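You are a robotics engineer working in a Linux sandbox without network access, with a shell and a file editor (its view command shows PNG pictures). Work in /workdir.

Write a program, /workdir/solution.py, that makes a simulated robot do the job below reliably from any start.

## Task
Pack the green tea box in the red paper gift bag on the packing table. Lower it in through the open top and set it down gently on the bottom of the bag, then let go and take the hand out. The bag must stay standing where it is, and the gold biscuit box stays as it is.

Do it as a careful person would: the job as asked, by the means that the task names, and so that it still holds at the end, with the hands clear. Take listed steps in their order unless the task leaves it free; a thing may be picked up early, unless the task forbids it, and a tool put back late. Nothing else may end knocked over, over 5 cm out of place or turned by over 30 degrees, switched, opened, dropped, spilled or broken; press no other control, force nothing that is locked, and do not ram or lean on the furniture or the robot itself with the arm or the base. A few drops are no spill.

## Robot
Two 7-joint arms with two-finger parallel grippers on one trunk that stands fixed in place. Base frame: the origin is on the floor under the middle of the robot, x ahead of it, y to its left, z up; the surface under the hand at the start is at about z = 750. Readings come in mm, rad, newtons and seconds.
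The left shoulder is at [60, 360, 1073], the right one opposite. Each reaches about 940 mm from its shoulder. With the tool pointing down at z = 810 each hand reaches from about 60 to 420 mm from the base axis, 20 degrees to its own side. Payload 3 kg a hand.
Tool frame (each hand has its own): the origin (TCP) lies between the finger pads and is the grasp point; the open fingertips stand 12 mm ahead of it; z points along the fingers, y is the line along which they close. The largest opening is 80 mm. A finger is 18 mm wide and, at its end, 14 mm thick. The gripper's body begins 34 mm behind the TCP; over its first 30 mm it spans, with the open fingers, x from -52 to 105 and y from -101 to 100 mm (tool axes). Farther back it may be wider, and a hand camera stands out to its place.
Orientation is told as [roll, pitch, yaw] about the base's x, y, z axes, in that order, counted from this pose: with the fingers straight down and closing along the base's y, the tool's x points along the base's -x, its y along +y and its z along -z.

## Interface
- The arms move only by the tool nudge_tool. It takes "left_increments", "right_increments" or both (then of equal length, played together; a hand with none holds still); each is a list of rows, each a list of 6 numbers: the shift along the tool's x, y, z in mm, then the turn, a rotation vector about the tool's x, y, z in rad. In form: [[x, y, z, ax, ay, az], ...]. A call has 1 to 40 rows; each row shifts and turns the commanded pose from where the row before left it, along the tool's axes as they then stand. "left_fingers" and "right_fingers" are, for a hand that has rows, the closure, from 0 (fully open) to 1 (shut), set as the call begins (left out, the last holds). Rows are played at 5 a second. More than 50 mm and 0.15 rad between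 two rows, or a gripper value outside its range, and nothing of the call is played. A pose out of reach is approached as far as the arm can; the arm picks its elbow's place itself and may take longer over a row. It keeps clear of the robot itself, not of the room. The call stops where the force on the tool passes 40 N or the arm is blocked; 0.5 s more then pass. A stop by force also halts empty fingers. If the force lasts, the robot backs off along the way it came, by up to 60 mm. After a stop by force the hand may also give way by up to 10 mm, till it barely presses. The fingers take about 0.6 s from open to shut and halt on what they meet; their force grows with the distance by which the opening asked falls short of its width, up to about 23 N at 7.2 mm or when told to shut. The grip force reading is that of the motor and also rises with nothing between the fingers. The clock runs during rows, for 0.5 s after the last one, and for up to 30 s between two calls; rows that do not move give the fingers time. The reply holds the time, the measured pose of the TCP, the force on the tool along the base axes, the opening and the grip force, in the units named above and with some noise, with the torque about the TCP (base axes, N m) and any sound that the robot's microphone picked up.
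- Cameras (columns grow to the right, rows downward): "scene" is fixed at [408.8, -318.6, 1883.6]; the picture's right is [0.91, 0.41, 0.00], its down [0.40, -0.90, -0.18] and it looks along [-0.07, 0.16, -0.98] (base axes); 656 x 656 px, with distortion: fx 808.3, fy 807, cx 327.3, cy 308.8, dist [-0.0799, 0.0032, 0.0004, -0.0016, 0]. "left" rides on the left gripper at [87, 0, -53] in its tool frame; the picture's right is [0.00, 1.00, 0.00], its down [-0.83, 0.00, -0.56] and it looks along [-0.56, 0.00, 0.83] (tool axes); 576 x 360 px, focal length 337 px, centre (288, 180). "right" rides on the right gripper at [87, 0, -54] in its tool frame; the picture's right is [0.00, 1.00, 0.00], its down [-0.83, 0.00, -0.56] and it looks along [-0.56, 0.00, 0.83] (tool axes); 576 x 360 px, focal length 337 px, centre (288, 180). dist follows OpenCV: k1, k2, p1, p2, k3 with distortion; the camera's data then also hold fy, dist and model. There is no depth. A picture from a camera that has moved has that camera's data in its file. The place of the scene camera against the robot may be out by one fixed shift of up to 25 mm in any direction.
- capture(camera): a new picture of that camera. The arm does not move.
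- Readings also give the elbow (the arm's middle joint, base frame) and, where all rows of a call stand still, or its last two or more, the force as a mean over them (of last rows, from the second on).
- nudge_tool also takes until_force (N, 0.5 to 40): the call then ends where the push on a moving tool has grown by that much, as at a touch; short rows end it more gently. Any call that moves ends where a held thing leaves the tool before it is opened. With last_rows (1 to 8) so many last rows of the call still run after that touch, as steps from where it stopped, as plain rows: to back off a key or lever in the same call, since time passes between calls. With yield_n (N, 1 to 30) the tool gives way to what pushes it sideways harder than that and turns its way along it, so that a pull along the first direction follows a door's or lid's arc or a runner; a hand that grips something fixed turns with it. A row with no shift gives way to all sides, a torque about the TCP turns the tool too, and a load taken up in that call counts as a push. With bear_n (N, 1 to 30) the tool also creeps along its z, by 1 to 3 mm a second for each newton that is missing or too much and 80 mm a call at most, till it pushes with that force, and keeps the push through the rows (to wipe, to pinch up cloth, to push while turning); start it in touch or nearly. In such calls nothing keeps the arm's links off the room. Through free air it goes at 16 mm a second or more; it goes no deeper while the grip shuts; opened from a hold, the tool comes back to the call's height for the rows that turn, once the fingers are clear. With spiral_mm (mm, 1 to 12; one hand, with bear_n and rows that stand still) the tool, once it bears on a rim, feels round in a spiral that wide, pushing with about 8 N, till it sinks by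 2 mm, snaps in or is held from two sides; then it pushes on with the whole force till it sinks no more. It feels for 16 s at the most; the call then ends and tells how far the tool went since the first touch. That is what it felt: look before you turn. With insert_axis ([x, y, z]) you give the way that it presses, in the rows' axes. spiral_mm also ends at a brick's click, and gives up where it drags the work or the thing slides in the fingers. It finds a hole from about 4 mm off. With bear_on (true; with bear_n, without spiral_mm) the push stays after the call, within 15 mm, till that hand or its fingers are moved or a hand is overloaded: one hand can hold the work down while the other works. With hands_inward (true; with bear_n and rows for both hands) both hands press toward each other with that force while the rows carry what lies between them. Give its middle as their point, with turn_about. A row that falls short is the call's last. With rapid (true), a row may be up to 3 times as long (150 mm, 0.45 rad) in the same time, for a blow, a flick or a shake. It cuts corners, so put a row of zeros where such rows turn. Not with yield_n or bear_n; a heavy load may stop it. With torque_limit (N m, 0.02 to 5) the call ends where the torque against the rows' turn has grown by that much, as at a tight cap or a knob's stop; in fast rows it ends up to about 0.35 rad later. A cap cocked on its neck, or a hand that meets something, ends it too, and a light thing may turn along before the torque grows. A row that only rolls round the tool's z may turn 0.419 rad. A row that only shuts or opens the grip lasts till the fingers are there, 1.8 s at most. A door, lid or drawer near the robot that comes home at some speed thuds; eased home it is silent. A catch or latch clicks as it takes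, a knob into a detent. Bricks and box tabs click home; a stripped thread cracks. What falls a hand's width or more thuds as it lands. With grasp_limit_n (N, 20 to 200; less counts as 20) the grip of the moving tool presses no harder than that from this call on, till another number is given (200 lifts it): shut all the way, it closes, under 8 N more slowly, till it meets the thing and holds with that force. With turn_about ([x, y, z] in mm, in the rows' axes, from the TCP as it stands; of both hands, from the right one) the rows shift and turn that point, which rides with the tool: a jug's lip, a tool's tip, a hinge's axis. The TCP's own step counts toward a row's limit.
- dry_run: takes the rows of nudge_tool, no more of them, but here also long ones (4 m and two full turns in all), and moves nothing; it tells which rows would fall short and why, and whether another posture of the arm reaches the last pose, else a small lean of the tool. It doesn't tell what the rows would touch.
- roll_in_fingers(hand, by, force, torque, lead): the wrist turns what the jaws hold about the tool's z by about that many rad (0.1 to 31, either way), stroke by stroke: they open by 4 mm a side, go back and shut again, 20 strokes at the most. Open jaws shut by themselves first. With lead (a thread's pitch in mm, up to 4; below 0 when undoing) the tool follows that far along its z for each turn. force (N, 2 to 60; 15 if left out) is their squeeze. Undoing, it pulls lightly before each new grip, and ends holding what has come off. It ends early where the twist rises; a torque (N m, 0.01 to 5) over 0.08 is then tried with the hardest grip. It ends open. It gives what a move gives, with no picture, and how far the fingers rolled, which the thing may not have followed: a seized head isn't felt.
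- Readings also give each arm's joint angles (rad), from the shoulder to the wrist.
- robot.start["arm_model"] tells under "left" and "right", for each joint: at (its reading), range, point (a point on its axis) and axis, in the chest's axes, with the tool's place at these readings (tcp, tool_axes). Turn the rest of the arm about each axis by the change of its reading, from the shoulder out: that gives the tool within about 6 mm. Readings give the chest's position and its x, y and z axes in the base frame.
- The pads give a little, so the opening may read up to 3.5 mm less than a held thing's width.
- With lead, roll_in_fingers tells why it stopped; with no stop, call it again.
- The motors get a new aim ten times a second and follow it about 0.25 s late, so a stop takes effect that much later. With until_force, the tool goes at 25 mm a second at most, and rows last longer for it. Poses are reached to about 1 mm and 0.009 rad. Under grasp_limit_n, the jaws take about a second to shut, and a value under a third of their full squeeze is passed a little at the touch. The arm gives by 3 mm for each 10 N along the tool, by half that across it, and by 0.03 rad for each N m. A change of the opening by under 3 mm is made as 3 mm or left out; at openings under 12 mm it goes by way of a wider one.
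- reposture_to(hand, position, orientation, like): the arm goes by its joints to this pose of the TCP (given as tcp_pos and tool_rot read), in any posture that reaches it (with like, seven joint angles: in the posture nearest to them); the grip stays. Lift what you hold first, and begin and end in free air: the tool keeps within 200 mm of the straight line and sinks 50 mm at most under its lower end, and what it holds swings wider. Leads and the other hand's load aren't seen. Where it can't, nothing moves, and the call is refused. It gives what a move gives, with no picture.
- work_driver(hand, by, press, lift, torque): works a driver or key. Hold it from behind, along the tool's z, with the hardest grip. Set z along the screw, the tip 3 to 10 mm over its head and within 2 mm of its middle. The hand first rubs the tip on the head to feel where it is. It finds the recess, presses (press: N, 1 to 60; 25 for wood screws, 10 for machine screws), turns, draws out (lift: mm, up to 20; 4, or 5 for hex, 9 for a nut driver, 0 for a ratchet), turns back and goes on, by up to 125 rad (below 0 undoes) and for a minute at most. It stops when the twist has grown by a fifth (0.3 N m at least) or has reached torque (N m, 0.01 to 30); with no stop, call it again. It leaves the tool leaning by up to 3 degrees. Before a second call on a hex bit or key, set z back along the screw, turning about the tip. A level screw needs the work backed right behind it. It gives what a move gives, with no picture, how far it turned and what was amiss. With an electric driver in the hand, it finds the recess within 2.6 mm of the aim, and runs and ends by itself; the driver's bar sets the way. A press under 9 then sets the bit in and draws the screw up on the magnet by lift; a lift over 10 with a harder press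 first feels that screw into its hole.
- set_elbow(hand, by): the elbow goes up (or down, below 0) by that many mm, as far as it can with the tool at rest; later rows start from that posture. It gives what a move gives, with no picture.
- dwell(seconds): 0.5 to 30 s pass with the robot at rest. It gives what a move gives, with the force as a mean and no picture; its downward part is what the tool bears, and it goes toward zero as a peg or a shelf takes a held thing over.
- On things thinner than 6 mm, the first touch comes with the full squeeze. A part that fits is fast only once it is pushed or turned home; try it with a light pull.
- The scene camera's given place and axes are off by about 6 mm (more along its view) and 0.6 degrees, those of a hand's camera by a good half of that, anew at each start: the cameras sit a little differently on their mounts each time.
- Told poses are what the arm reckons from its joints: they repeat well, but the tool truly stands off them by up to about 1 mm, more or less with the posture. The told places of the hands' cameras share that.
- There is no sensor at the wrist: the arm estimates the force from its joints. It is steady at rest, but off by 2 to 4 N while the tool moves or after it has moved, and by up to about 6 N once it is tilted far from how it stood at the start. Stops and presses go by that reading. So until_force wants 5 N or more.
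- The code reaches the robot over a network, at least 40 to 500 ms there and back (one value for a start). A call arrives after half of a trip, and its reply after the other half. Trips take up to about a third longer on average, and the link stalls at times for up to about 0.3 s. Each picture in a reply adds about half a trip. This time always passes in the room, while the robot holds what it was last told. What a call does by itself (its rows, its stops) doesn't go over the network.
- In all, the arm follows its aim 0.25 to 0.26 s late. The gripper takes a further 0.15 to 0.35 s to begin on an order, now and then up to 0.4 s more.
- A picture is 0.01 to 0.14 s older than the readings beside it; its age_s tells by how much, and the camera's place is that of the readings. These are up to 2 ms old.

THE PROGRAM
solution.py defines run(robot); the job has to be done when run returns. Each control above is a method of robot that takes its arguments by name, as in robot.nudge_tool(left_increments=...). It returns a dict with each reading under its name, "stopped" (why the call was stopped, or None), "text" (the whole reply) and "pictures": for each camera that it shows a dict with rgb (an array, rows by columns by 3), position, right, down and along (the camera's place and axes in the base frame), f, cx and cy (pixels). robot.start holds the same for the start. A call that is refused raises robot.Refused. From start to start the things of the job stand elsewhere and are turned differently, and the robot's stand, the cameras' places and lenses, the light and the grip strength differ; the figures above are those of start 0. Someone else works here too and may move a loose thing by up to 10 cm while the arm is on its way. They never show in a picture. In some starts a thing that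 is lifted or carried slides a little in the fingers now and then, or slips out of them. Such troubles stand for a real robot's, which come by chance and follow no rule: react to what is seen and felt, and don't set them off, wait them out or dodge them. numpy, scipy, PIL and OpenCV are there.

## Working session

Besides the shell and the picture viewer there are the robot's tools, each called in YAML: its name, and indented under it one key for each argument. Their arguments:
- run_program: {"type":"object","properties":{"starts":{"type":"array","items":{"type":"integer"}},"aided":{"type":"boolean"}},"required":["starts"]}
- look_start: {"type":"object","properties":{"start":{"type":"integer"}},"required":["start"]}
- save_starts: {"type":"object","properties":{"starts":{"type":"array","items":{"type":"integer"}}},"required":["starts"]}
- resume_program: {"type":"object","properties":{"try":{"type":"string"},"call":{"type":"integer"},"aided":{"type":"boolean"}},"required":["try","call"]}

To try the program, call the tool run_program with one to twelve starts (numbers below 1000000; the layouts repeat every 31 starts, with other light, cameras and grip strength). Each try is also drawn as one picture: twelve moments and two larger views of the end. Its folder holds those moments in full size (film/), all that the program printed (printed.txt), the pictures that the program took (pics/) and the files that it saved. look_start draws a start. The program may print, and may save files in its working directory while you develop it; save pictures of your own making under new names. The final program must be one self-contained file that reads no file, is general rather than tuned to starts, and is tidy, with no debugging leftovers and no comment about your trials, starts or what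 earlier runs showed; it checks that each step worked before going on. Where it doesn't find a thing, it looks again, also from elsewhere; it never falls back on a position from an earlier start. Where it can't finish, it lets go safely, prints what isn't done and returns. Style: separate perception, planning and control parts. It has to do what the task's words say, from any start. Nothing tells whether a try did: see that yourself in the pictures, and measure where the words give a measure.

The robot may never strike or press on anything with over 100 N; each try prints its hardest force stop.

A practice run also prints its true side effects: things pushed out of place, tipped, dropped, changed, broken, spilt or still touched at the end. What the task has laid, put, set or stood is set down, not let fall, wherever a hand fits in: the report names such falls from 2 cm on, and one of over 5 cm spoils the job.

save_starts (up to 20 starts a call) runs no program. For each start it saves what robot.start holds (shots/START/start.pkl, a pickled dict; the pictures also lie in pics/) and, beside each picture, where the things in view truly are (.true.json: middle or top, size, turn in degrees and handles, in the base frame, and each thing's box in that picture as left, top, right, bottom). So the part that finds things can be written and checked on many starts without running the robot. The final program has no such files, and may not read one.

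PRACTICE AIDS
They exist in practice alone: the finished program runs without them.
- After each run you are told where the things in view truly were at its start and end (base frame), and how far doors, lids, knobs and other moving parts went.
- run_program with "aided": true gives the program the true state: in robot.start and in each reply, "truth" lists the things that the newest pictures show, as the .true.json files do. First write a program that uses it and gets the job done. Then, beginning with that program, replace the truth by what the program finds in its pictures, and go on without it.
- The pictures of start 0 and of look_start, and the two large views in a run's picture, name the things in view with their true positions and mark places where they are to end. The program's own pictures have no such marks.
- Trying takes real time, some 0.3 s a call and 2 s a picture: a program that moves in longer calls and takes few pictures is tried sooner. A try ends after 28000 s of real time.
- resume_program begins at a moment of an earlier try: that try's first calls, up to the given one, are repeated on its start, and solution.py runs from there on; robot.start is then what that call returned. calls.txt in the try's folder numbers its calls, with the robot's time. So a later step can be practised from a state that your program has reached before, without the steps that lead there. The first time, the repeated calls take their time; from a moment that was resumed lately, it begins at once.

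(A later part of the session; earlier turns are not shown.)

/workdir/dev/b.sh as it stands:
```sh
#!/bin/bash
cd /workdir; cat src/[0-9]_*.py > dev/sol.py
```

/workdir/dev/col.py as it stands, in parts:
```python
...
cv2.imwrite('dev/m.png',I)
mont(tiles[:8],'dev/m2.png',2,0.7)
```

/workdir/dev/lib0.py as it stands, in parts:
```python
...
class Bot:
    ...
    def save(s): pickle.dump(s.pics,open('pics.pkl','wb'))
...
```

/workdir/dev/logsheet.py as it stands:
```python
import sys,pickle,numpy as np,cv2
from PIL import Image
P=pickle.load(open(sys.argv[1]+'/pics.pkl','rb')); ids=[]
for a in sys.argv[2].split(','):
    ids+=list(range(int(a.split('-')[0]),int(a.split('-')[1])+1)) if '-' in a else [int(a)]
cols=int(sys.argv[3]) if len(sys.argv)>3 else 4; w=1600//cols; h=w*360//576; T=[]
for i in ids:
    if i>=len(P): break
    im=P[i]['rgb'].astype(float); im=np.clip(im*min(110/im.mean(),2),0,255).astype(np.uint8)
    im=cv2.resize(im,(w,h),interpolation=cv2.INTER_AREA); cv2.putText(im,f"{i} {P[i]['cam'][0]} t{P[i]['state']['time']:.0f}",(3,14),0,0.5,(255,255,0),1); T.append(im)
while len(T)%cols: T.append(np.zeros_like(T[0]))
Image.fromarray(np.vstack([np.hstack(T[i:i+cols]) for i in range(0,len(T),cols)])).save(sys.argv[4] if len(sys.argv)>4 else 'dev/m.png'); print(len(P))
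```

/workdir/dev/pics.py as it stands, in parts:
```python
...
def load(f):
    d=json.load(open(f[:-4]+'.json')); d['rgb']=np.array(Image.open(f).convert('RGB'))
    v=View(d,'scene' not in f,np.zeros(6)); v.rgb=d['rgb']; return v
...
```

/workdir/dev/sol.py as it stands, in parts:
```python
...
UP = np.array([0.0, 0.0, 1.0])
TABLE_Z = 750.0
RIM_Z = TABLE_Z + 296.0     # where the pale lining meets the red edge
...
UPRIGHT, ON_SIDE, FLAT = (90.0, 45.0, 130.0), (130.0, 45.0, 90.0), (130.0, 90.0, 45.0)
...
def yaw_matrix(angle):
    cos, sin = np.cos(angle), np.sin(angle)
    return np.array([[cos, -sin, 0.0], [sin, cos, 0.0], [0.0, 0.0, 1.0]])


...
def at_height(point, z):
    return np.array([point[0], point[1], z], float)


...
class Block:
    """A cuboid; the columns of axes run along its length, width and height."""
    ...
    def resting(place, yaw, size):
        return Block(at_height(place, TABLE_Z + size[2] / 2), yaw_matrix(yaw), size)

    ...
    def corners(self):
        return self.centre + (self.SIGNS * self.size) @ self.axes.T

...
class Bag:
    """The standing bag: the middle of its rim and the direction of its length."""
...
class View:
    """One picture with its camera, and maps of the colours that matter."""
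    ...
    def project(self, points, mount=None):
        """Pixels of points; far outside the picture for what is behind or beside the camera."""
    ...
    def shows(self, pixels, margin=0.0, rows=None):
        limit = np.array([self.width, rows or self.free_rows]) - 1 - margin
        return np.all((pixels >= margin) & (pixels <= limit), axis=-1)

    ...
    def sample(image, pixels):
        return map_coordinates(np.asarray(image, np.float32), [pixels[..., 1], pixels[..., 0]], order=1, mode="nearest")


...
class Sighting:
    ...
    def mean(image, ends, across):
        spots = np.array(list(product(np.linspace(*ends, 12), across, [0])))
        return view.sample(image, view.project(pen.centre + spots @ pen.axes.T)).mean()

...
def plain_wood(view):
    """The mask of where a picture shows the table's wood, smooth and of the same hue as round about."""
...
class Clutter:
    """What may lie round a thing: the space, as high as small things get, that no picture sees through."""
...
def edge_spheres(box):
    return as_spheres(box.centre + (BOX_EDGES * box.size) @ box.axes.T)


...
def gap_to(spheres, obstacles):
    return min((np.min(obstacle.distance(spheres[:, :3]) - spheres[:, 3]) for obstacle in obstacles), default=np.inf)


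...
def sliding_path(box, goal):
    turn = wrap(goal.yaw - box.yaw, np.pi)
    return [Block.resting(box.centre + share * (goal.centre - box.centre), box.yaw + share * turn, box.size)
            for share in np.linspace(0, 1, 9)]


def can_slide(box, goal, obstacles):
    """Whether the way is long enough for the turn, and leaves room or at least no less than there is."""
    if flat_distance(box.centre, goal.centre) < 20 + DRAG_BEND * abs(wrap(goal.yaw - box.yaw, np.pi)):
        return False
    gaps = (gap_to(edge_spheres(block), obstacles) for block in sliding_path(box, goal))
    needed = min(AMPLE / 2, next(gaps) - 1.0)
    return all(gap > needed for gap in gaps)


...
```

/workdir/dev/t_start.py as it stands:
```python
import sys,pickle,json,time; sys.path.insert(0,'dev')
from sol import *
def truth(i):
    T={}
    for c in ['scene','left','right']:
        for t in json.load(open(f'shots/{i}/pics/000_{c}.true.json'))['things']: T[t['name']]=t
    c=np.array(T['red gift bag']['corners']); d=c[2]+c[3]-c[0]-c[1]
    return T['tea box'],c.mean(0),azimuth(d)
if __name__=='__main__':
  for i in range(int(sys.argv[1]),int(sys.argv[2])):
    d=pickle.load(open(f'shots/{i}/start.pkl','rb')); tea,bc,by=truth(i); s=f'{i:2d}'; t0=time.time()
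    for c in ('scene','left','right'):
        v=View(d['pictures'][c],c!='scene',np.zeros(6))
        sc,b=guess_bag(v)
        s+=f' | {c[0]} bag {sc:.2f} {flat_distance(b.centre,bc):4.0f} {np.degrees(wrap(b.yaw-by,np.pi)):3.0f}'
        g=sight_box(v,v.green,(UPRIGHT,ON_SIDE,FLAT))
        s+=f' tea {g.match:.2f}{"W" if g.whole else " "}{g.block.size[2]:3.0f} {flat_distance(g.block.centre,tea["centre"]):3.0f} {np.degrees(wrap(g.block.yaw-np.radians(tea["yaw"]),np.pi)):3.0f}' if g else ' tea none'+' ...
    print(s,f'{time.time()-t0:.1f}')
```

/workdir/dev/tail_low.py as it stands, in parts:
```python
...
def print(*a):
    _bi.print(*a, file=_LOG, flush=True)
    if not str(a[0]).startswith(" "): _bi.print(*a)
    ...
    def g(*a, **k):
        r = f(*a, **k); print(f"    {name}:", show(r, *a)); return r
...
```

View /workdir/dev/m.png

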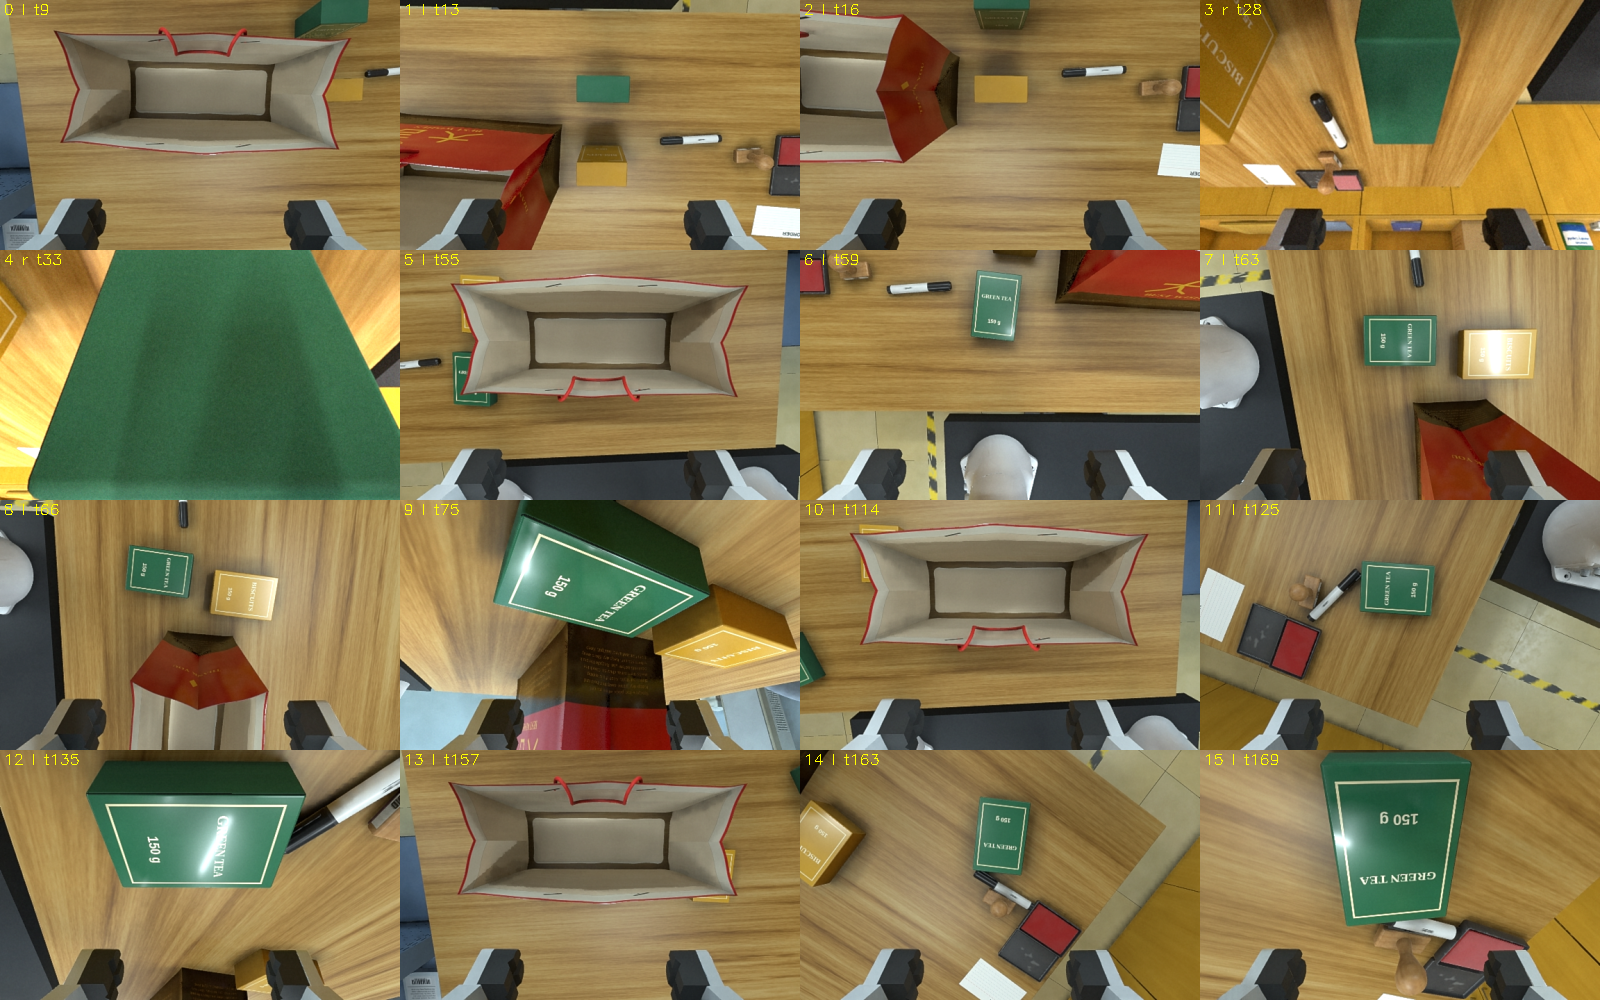

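```bash
cd /workdir && bash dev/b.sh; cat > dev/t_slide.py <<'E'
import sys,pickle; sys.path.insert(0,'dev')
from sol import *
from PIL import Image
np.set_printoptions(suppress=True, precision=1, linewidth=200)
P=pickle.load(open('runs/064_start180/pics.pkl','rb'))
m={'left':np.array([1.7,-1.8,.3,0,0,0]),'right':np.array([-2.5,-4.3,.6,0,0,0])}
def show(ids,box,goal,gold):
    views=[View(P[i],True,m[P[i]['cam']]) for i in ids]
    c=Clutter(views,box); bag=Bag(np.array([501.1,50,RIM_Z]),np.radians(86.9))
    for name,o in (('bag',bag.block),('gold',gold),('clutter',c)):
        print(name,np.array([gap_to(edge_spheres(b),[o]) for b in sliding_path(box,goal)]))
    print('can_slide',can_slide(box,goal,[bag.block,gold,c]))
    im=np.dstack([np.clip(c.rooms[k]*20,0,255) for k in (0,1,3)]).astype(np.uint8)
    im=cv2.resize(im,None,fx=4,fy=4,interpolation=cv2.INTER_NEAREST)
    for b in sliding_path(box,goal)[::4]+[gold]:
        q=((b.corners[[0,2,6,4],:2]-c.corner)/5*4+2)[:,::-1].astype(np.int32); cv2.polylines(im,[q],True,(0,200,0),1)
    return im[:600,900:1600]
gold=Block.resting([507,330.4],np.radians(-88.8),UPRIGHT)
a=show([5,6,7,8],Block.resting([424.3,366.6],np.radians(-6.3),FLAT),Block.resting([340,600],np.radians(23.7),FLAT),gold)
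b=show([5,6,7,8,10,11],Block.resting([347.4,595.2],np.radians(19.3),FLAT),Block.resting([460,600],np.radians(49.3),FLAT),gold)
Image.fromarray(np.hstack([a,b])).save('dev/m2.png')
E
python3 dev/t_slide.py; python3 dev/logsheet.py runs/064_start135 0-23 4
```

```text
bag [ 79.4 111.9 142.7 173.9 204.4 235.  265.4 294.2 321.7]
gold [ -5.    6.   15.8  45.7  79.7 114.4 149.4 184.7 219. ]
clutter [21.1 27.3  0.   9.2 15.2 20.2 24.  31.2 37.4]
can_slide True
bag [318.7 310.4 302.5 295.8 290.4 286.5 284.1 283.3 284. ]
gold [208.1 206.2 201.4 194.  184.  172.6 162.9 155.2 149.9]
clutter [88.8 84.6 76.3 68.4 63.1 59.  55.3 52.7 51.4]
can_slide True
78
```

View /workdir/dev/m2.png

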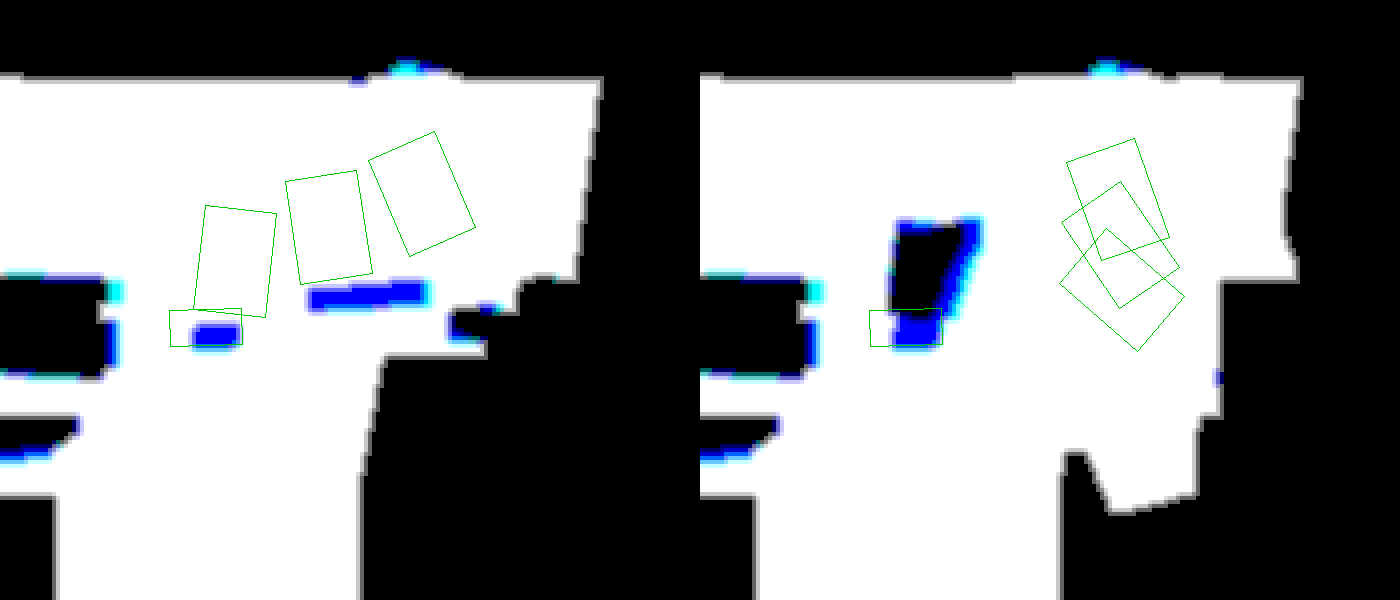

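View /workdir/dev/m.png

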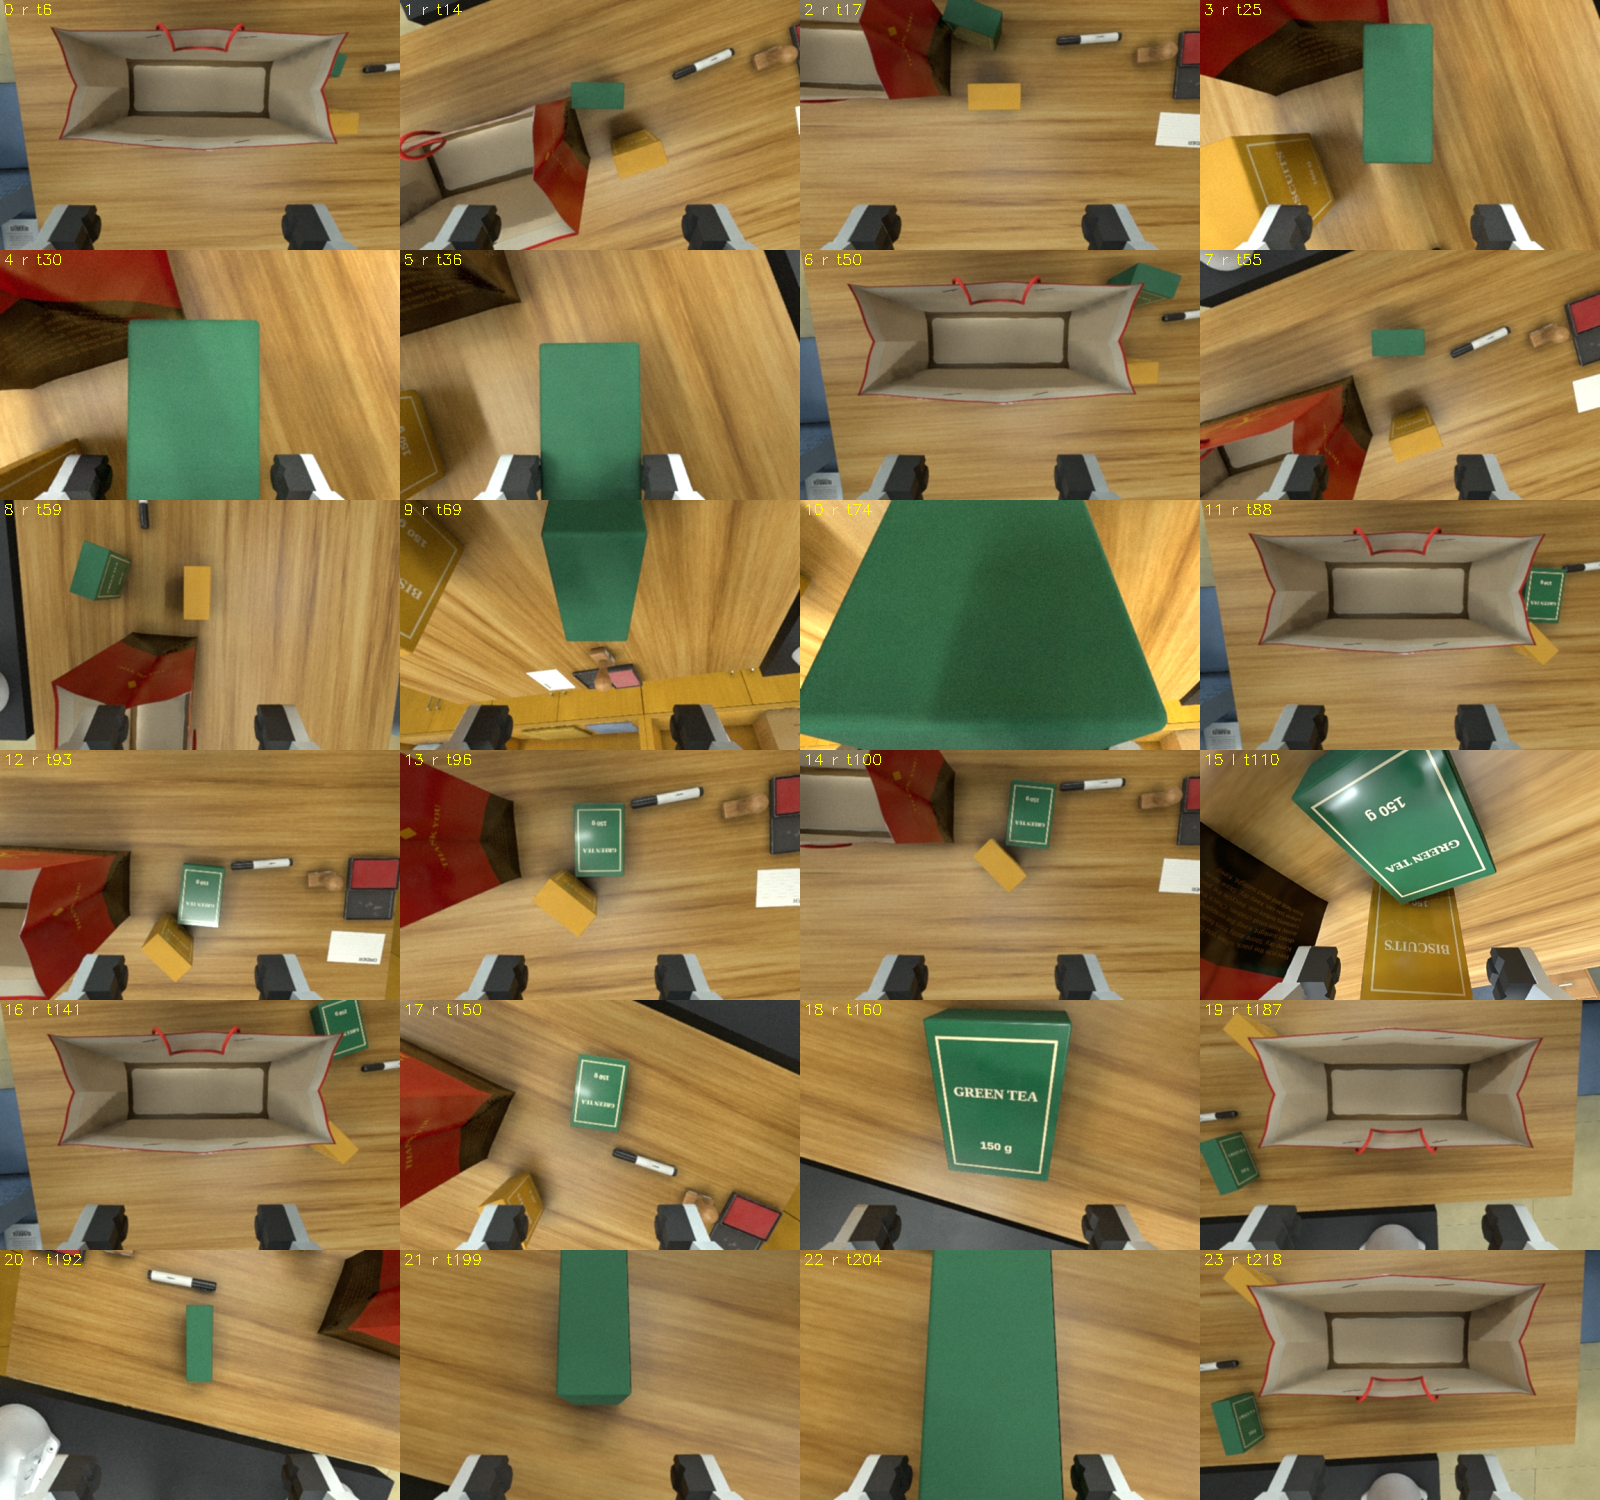

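```bash
cd /workdir && cat dev/t_clut.py | head -50; cat dev/lay.py | head -40; ls runs/*/pics.pkl | wc -l; ls shots | wc -l; sed -n 1,60p dev/fake.py
```

```text
"""t_clut.py run first last : draw the clutter made from those pictures"""
import sys; sys.path.insert(0,'dev')
from cases import *
run='runs/'+sys.argv[1]; P=load(run); a,b=int(sys.argv[2]),int(sys.argv[3])
views=[View(p,True,p['mount']) for p in P[a:b+1]]
seen=max((s for s in (sight_box(v,v.green,(UPRIGHT,ON_SIDE,FLAT)) for v in views) if s),key=lambda s:s.match); tea=seen.block
c=Clutter(views,tea)
img=np.zeros(c.rooms[0].shape+(3,),np.uint8)
for r in c.rooms: img+=(r>0).astype(np.uint8)[...,None]*60
img=cv2.resize(img,None,fx=3,fy=3,interpolation=cv2.INTER_NEAREST)
px=lambda p:np.round(((p[...,:2]-c.corner)/c.CELL*3+1)[...,::-1]).astype(np.int32)
cv2.polylines(img,[cv2.convexHull(px(tea.corners))],True,(0,255,0),1)
for x in range(200,1200,200): cv2.line(img,tuple(px(np.array([x,-1050.]))),tuple(px(np.array([x,1050.]))),(255,120,0),1)
for y in range(-1000,1001,200): cv2.line(img,tuple(px(np.array([100.,y]))),tuple(px(np.array([1200.,y]))),(255,120,0) if y else (0,0,255),1)
img=img[::-1,::-1]
ims=[cv2.resize(p['rgb'][...,::-1],(420,262)) for p in P[a:b+1]][-6:]
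ims+=[ims[0]*0]*(-len(ims)%3)
cv2.imwrite('dev/m.png',np.vstack([img]+[np.hstack(ims[i:i+3]) for i in range(0,len(ims),3)]))
import sys,pickle,json,time; sys.path.insert(0,'dev')
from sol import *
from t_start import truth
from lib0 import rot_of
np.set_printoptions(suppress=True,linewidth=200)
for i in range(31):
    d=pickle.load(open(f'shots/{i}/start.pkl','rb')); tea,bc,by=truth(i)
    best=None
    for c in ('scene','left','right'):
        v=View(d['pictures'][c],c!='scene',np.zeros(6)); g=sight_box(v,v.gold,(UPRIGHT,))
        if g and (best is None or g.match>best[0].match): best=(g,c)
    gs=f"{np.round(best[0].block.centre[:2])} {np.degrees(wrap(best[0].block.yaw,np.pi)):4.0f} m{best[0].match:.2f}{best[1][0]} d{flat_distance(best[0].block.centre,tea['centre']):.0f}" if best else None
    hs=' '.join(f"{h[0]}{np.round(d[h+'_tcp_pos'])} {np.degrees(Pose.nearest(0,rot_of(d[h+'_tool_rot'])).heading):.0f}" for h in HANDS)
    print(i,'bag',np.round(bc[:2]),f'{np.degrees(wrap(by,np.pi)):.0f}','tea',tea['centre'][:2],tea['yaw'],'gold',gs,hs)
print(d.keys()); print(json.dumps(d['arm_model']['right']))
168
64
"""Kinematic stand-in for the robot: perception replaced by truth."""
import sys,pickle,json,time,os; sys.path.insert(0,'dev')
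import sol
from sol import *
from t_start import truth
np.set_printoptions(suppress=True,linewidth=200,precision=0)
def layout(i):
    f=f'dev/lay_{i}.pkl'
    if not os.path.exists(f):
        d=pickle.load(open(f'shots/{i}/start.pkl','rb')); tea,bc,by=truth(i); S=[]
        for c in ('scene','left','right'):
            v=View(d['pictures'][c],c!='scene',np.zeros(6)); S.append(sight_box(v,v.gold,(UPRIGHT,)))
        gold=best_box(S,0.4)
        known={2:(650,-203),3:(738,230),4:(730,-70),5:(559,230),6:(784,-70),7:(528,330),8:(547,-20),9:(650,-55),10:(650,400),11:(584,-120),12:(539,-70)}
        if i in known: gold=Block.resting(known[i],np.pi/2,UPRIGHT)
        if direction(by+np.pi/2)@bc<0: by+=np.pi
        d=dict(d,pictures={})
        pickle.dump((d,bc,by,tea['centre'],np.radians(tea['yaw']),gold.centre,gold.yaw),open(f,'wb'))
    d,bc,by,tc,ty,gc,gy=pickle.load(open(f,'rb'))
    return d,Scene(Bag(at_height(bc,RIM_Z),by),Block.resting(tc,ty,UPRIGHT),Block.resting(gc,gy,UPRIGHT))
for _i in range(40): layout(_i)
class World: pass
W=World()
class FakeView:
    def __init__(s,*a): s.green='g'; s.gold='o'
    def mounted(s,m): return s
class FakeClutter(Clutter):
    def __init__(s,views,tea):
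        g=level_grid(s.CELL,TABLE_Z); p=g.reshape(-1,3); q=(p-W.origin)@W.axes; s.corner,s.rooms=g[0,0,:2],[]
        for lv in s.LEVELS[:-1]-TABLE_Z:
            bare=(q[:,0]>-300)&(q[:,0]<520)&(q[:,1]<790)&(q[:,1]>-490)&(np.linalg.norm(p-tea.centre,axis=1)<480)
            for b in W.others:
                if b.size[2]+15>lv: bare&=b.distance(p+UP)>6
            bare&=(W.bag.block.distance(p+UP)>5)&(W.gold.distance(p+UP)>15)
            bare|=tea.distance(p)<20
            s.rooms.append(s.CELL*cv2.distanceTransform(bare.reshape(g.shape[:2]).astype(np.uint8),cv2.DIST_L2,5))
sol.View=FakeView; sol.Clutter=FakeClutter; sol.fit_mount=lambda *a:np.zeros(6)
sol.guess_bag=lambda v:(1.0,W.bag); sol.fit_rim=lambda *a:RimFit(W.bag,1,1000,200)
sol.sight_box=lambda v,c,s:Sighting(W.tea if c=='g' else W.gold,1.0,True)
sol.sight_gold=lambda v:Sighting(W.gold,1.0,True)
sol.refit_box=lambda *a:Sighting(W.tea,1.0,True); sol.sight_held_box=lambda v,t,e:e
sol.Job.find_pen=lambda *a:None
sol.sight_pen=lambda v:None
class Robot:
    class Refused(Exception): pass
    def __init__(s,d):
        s.start=dict(d,pictures={'scene':{1:1}}); s.r=dict(d); s.b=Body(s); s.held=None; s.rows=0; s.heldrows=0
    def capture(s,camera): return {'pictures':{camera:{1:1}}}
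    def reposture_to(s,hand,like,position,orientation):
        OUT.append(f"rep{np.abs(np.array(like)-s.r[hand+'_joint angles']).max():.1f}"); s.r=dict(s.r,stopped=None); s.r[hand+'_joint angles']=like; return s.r
    def nudge_tool(s,**k):
        h='left' if 'left_increments' in k else 'right'; s.b.readings=s.r; T=s.b.tool(h); q=s.b.joints(h); ch=copy(s.b.chains[h]); ch.low=ch.low-0.1; ch.high=ch.high+0.1
        r=dict(s.r,stopped=None)
        if h+'_fingers' in k:
            w=80*(1-k[h+'_fingers'])
            if w<1: w=44; s.held=(h,W.tea.seen_from(T))
            elif s.held and s.held[0]==h: W.tea=as_resting(s.held[1].carried_by(T)); s.held=None
            r[h+'_gripper_width']=w
        for row in k[h+'_increments']:
            N=Frame(T.point+T.axes@row[:3],T.axes@turn_matrix(row[3:])); q2=ch.track(q,N)
```

```bash
cd /workdir && sed -n 60,130p dev/fake.py; cat dev/many.sh; ls runs/*/pics.pkl | tr '\n' ' ' | sed 's/runs\///g; s/\/pics.pkl//g' | fold -w 200; grep -l "stamp" shots/*/pics/*.true.json | head -50 | tr '\n' ' '
```

```text
            N=Frame(T.point+T.axes@row[:3],T.axes@turn_matrix(row[3:])); q2=ch.track(q,N)
            if q2 is None or np.any((q2<ch.low)|(q2>ch.high)): print('   short'); break
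            T,q=N,q2; s.rows+=1
            if s.held and s.held[0]==h:
                z=s.held[1].carried_by(T).corners[:,2].min()
                if z<TABLE_Z+1 and k.get('until_force'): r['stopped']='touch'; break
        if k.get('until_force')==TOUCH_FORCE and not s.held: r['stopped']='touch'
        r[h+'_tcp_pos']=T.point; r[h+'_tool_rot']=Rotation.from_matrix(T.axes@TOOL_AT_ZERO).as_euler('xyz'); r[h+'_joint angles']=q
        s.r=r; return r
def show(b): return f"{b.centre[:2]} y{np.degrees(wrap(b.yaw,np.pi)):.0f} h{b.size[2]:.0f}"
class J(Job):
    def choose_step(s):
        t=time.time(); st=super().choose_step(); t=time.time()-t
        if isinstance(st,(Tip,Drag)): OUT.append(f"{type(st).__name__} {st.stroke.hand[0]} g{gap_to(st.stroke.spheres,s.scene.bystanders):.0f} {t:.0f}s"+(f" ln{np.degrees(st.stroke.end.pose.lean):.0f} {show(st.after)}" if isinstance(st,Drag) else ''))
        else:
            g=st.pick.grip; o=f"{type(st).__name__} {st.pick.approach.hand[0]} ln{np.degrees(g.lean):.0f} o{g.offset:.0f} w{g.opening:.0f} g{gap_to(st.pick.descent.spheres,s.scene.bystanders):.0f} {t:.0f}s"
            OUT.append(o)
        return st
    def tip(s,st): super().tip(st); W.tea=st.after
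    def drag(s,st):
        super().drag(st); rng=np.random.default_rng(len(OUT)); W.tea=Block.resting(st.after.centre+rng.normal(0,6,3),st.after.yaw+rng.normal(0,0.02),st.after.size)
        if gap_to(edge_spheres(W.tea),[W.bag.block,W.gold,*W.others])<0: W.tea=st.after
    def travel(s,m,*then,pace=None):
        if m.start.load and pace: OUT.append(f"(up{max(x.load.carried_by(x.pose).corners[:,2].min() for x in m.stances)-750:.0f} d{flat_distance(m.start.pose.point,m.end.pose.point):.0f})")
        super().travel(m,*then,pace=pace)
OUT=[]; sol.MOST_SETBACKS_IN_A_ROW=int(os.environ.get("SB",2))
def run_case(i,seed=None,size=None):
    d,sc=layout(i%31); d=dict(layout(i)[0]); W.bag,W.tea,W.gold=sc.bag,sc.tea,sc.gold
    W.axes=yaw_matrix(np.round((sc.bag.yaw+np.pi/2)/(np.pi/4))*np.pi/4); W.origin=at_height(sc.bag.centre,TABLE_Z)-(50 if i%31 in (8,24) else 0)*W.axes[:,0]
    W.others=[Block.resting(W.origin+W.axes@[x,y,0],azimuth(W.axes[:,0])+a,sz) for x,y,a,sz in ((5,615,0,(45,45,78)),(-30,485,1.5,(140,16,16)),(30,730,0,(140,110,20)),(170,715,0,(80,130,2)))]
    if seed is not None:
        rng=np.random.default_rng(seed*100+i)
        while True:
            base=sc.tea.centre+(size!=UPRIGHT)*max(rng.uniform(-0.7,0.9),0)*(sc.bag.point(0,-60,0)-sc.tea.centre)
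            r=rng.uniform(20,100 if size==UPRIGHT else 160); t=Block.resting(base+r*direction(rng.uniform(0,7)),rng.uniform(0,7),size)
            if gap_to(edge_spheres(t),[W.bag.block,W.gold,*W.others])>0 and -300<((t.corners-W.origin)@W.axes)[:,0].min(): W.tea=t; break
    OUT.clear(); first=show(W.tea); sol.print=lambda *a:OUT.append(str(a[0])); t=time.time()
    J(Robot(d)).run()
    print(f"{i:2d} {first}:",' | '.join(OUT).replace('The tea box is packed in the bag.','OK'),f'{time.time()-t:.0f}s',flush=True)
if __name__=='__main__':
    a=sys.argv[1:]; ids=[int(x) for x in a[0].split(',')] if ',' in a[0] else range(*map(int,a[0].split('-')))
    for i in ids:
        run_case(i,*((int(a[1]),{'u':UPRIGHT,'s':ON_SIDE,'f':FLAT}[a[2]]) if len(a)>1 else ()))
#!/bin/bash
# many.sh "seed size" ... : all layouts for each, two at a time; results in /tmp/many_*.txt
cd /workdir; export OMP_NUM_THREADS=1 OPENBLAS_NUM_THREADS=1
[ "$1" = n ] && { shift; python3 dev/fake.py 0-31 | cut -c1-200; }
printf '%s\n' "$@" | xargs -P 2 -I{} bash -c 'timeout 1500 python3 dev/fake.py 0-31 {} > "/tmp/many_$(echo {} | tr -d " ").txt" 2>&1'
for a in "$@"; do f="/tmp/many_$(echo $a | tr -d ' ').txt"; echo "== $a: $(grep -c 'OK [0-9]*s' $f) OK"; grep 'Setback\|Not done\|Error\| [0-9][0-9][0-9]s$' $f | cut -c1-420; done
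003_start0 004_start0 005_start0 006_start0 007_start0 008_start28 011_start0 012_start1 012_start10 012_start11 012_start12 012_start2 012_start3 012_start4 012_start5 012_start6 012_start7 012_start
8 012_start9 029_start1 029_start12 029_start13 029_start14 029_start15 029_start16 029_start17 029_start18 029_start19 029_start2 029_start7 029_start9 031_start1 031_start20 031_start21 031_start22 
031_start23 031_start24 031_start25 031_start26 031_start27 031_start29 031_start32 031_start63 036_start28 037_start28 038_start20 038_start32 039_start0 039_start10 039_start11 039_start3 039_start4
 039_start5 039_start6 039_start8 040_start11 040_start13 040_start15 040_start16 040_start18 040_start19 040_start2 040_start21 040_start25 040_start28 040_start7 040_start9 042_start105 042_start107
 042_start110 042_start113 042_start115 042_start116 042_start117 042_start119 042_start120 042_start122 042_start123 042_start94 043_start124 043_start125 043_start126 043_start127 043_start128 043_s
tart129 043_start130 043_start131 043_start132 043_start133 043_start134 043_start135 044_start128 044_start131 044_start136 044_start137 044_start138 044_start139 044_start140 044_start141 044_start1
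42 044_start143 044_start144 044_start145 049_start131 049_start148 049_start152 049_start153 049_start167 049_start169 050_start131 050_start148 050_start152 050_start153 050_start167 050_start169 05
4_start0 054_start13 054_start27 054_start28 054_start29 054_start3 054_start7 054_start9 055_start0 055_start10 055_start13 055_start16 055_start18 055_start182 055_start21 055_start25 055_start3 055
_start5 057_start0 057_start13 057_start16 057_start174 057_start184 057_start25 057_start3 057_start5 058_start110 058_start115 058_start126 058_start131 058_start148 058_start152 058_start153 058_st
art167 058_start169 058_start170 058_start178 058_start188 059_start126 060_start126 064_start105 064_start123 064_start126 064_start135 064_start136 064_start141 064_start151 064_start154 064_start15
8 064_start162 064_start177 064_start180 065_start180 
```

```bash
cd /workdir && cat > dev/t_stamp.py <<'E'
import sys,pickle,glob,os; sys.path.insert(0,'dev')
from sol import *
from PIL import Image
f='/tmp/stampviews.pkl'
if not os.path.exists(f):
    D=[]
    for run in sorted(glob.glob('runs/04[2-9]*/pics.pkl')+glob.glob('runs/058*/pics.pkl')+glob.glob('runs/064*/pics.pkl')):
        i=int(run.split('start')[1].split('/')[0])%31
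        d,bc,by,*_=pickle.load(open(f'dev/lay_{i}.pkl','rb'))
        axes=yaw_matrix(np.round((by+np.pi/2)/(np.pi/4))*np.pi/4); o=at_height(bc,TABLE_Z)-(50 if i in (8,24) else 0)*axes[:,0]
        s=o+axes@[3,615,0]; n=0
        for k,p in enumerate(pickle.load(open(run,'rb'))):
            if p['cam']=='scene' or p['state'][p['cam']+'_gripper_width']<50: continue
            v=View(p,True,np.zeros(6))
            if v.shows(v.project(np.array([s,s+80*UP])),15).all() and n<8:
                n+=1; D.append((run.split('/')[1],k,s,{q:p[q] for q in p if q not in('state','truth')}))
    pickle.dump(D,open(f,'wb'))
D=pickle.load(open(f,'rb')); print(len(D))
def occ(v,s):
    wood=plain_wood(v); g=np.stack(np.meshgrid(np.arange(-70,71,5.),np.arange(-70,71,5.),[0],indexing='ij'),-1)[:,:,0]+s
    px=v.project(g.reshape(-1,3)); free=((v.sample(wood,px)>0.5)).reshape(g.shape[:2]).astype(np.uint8)
    free=cv2.morphologyEx(free,cv2.MORPH_CLOSE,np.ones((3,3)))
    return (free[9:20,9:20]==0).sum(),wood
if __name__=='__main__':
    R=[]
    for run,k,s,p in D:
        v=View(p,True,np.zeros(6)); n,wood=occ(v,s); R.append((n,run,k,v,wood,s,p))
    ns=np.array([r[0] for r in R]); print(np.percentile(ns,[0,5,10,25,50,75]),(ns<6).mean(),(ns==0).mean())
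    R.sort(key=lambda r:r[0]); T=[]
    for n,run,k,v,wood,s,p in R[:int(sys.argv[1]):int(sys.argv[2])]:
        c=v.project(s[None]+20*UP)[0].astype(int); im=p['rgb'].astype(float); im=np.clip(im*min(110/im.mean(),2),0,255).astype(np.uint8)
        crop=lambda a:cv2.resize(cv2.getRectSubPix(a,(100,100),tuple(map(float,c))),(130,130))
        t=np.hstack([crop(im),crop(np.dstack([wood*255]*3))]); cv2.putText(t,f"{run[:3]}/{run[9:]} {k} n{n}",(2,12),0,0.4,(0,255,255),1); T.append(t)
    T+=[T[0]*0]*(-len(T)%6)
    Image.fromarray(np.vstack([np.hstack(T[i:i+6]) for i in range(0,len(T),6)])).save('dev/m.png')
E
python3 dev/t_stamp.py 96 2
```

```text
Traceback (most recent call last):
  File "/workdir/dev/t_stamp.py", line 13, in <module>
    if p['cam']=='scene' or p['state'][p['cam']+'_gripper_width']<50: continue
       ~^^^^^^^
KeyError: 'cam'
```

View /workdir/dev/m.png

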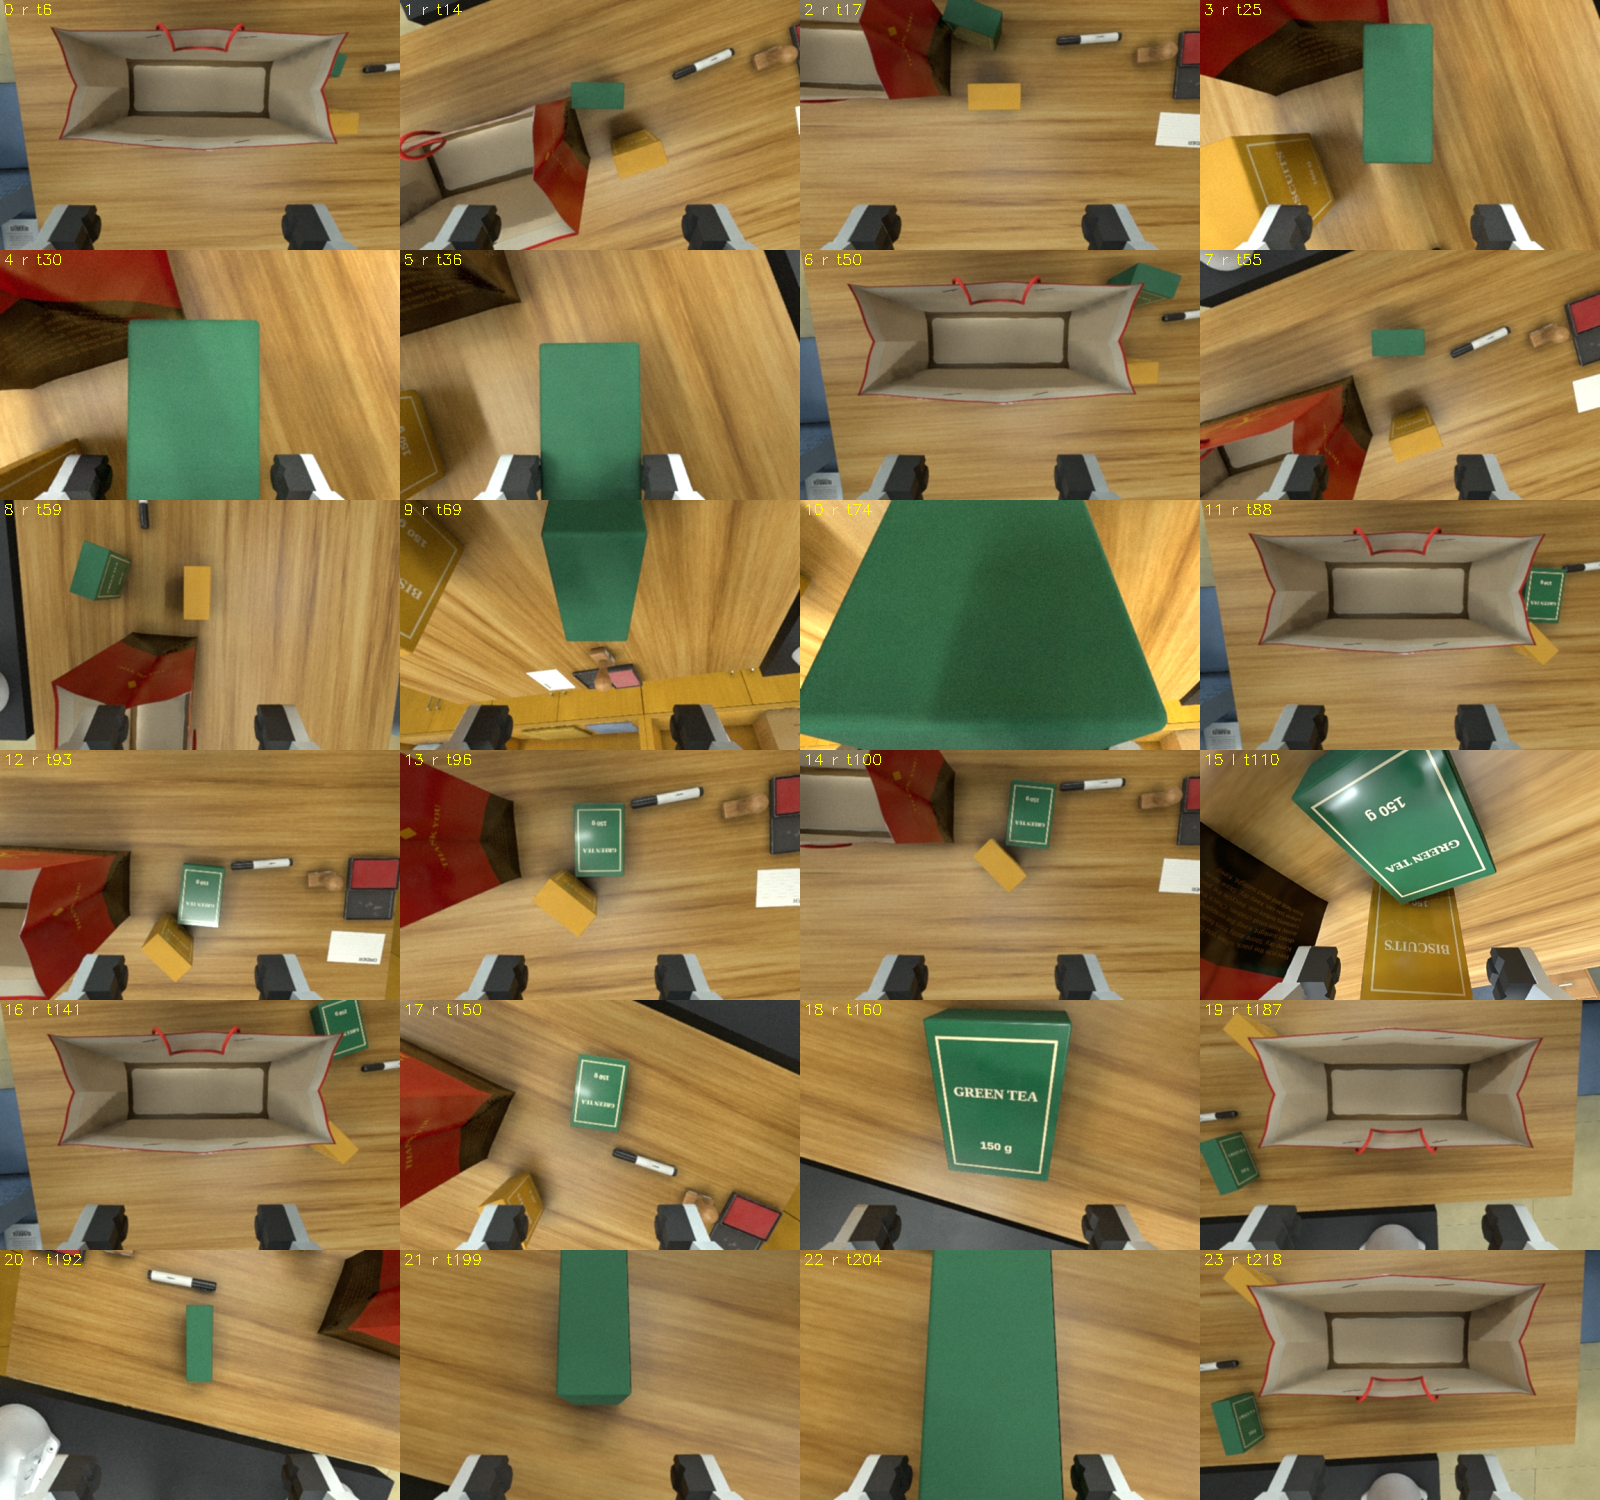

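```bash
cd /workdir && sed -i "s/if p\['cam'\]=='scene' or/if 'cam' not in p or p['cam']=='scene' or/" dev/t_stamp.py && python3 dev/t_stamp.py 96 2
```

```text
187
[ 0.   2.9 34.  73.5 79.  83. ] 0.058823529411764705 0.0481283422459893
```

View /workdir/dev/m.png

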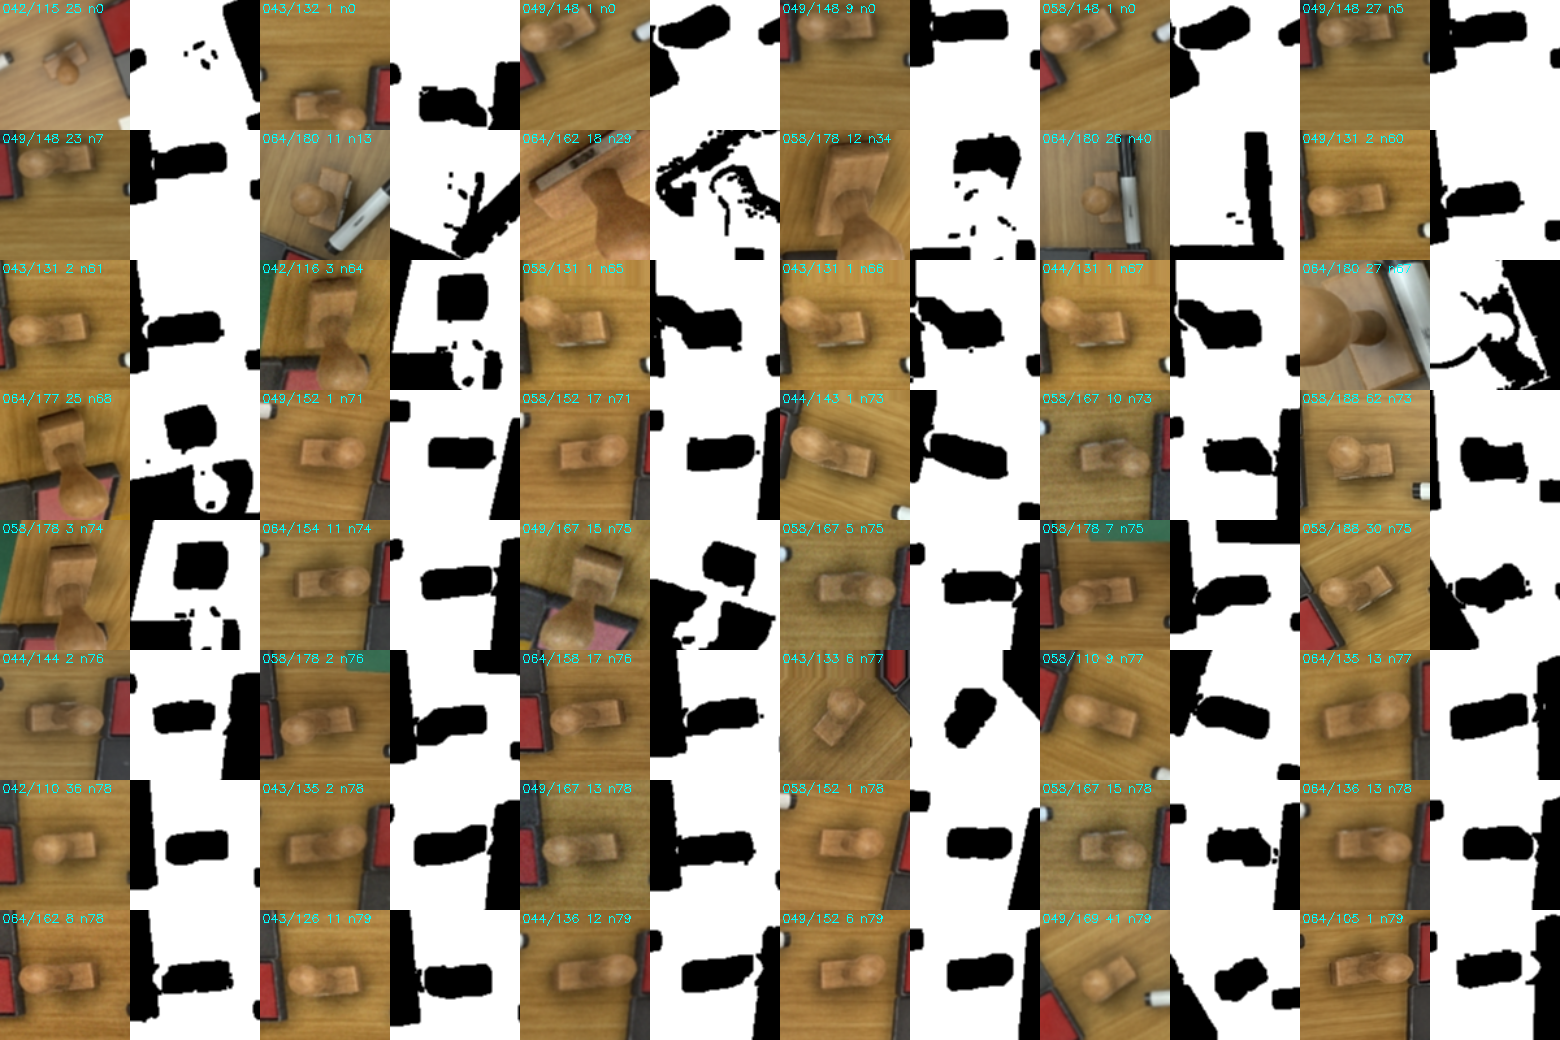

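```bash
cd /workdir && cat > dev/t_stamp2.py <<'E'
import sys; sys.path.insert(0,'dev')
from t_stamp import *
sel=[d for d in D if (d[0],d[1]) in (('042_start115',25),('064_start180',11),('064_start180',26),('064_start135',13),('058_start167',10),('044_start144',2))]
T=[]
def rel(x):
    h=np.clip(128+200*cv2.GaussianBlur(x,(0,0),2),0,255).astype(np.uint8); return (h.astype(int)-cv2.medianBlur(h,71))/200
for run,k,s,p in sel:
    v=View(p,True,np.zeros(6)); im=p['rgb'].astype(float); im=np.clip(im*min(110/im.mean(),2),0,255).astype(np.uint8)
    g=lambda x,gain:np.dstack([np.clip(128+gain*x,0,255).astype(np.uint8)]*3)
    row=[im,g(rel(v.magenta),1200),g(rel(v.redness-0.2),1200),g(rel(v.blueness+0.5),-600)]
    T.append(np.hstack([cv2.resize(r,(400,250),interpolation=cv2.INTER_AREA) for r in row]))
Image.fromarray(np.vstack(T)).save('dev/m.png')
E
python3 dev/t_stamp2.py
```

```text
187
```

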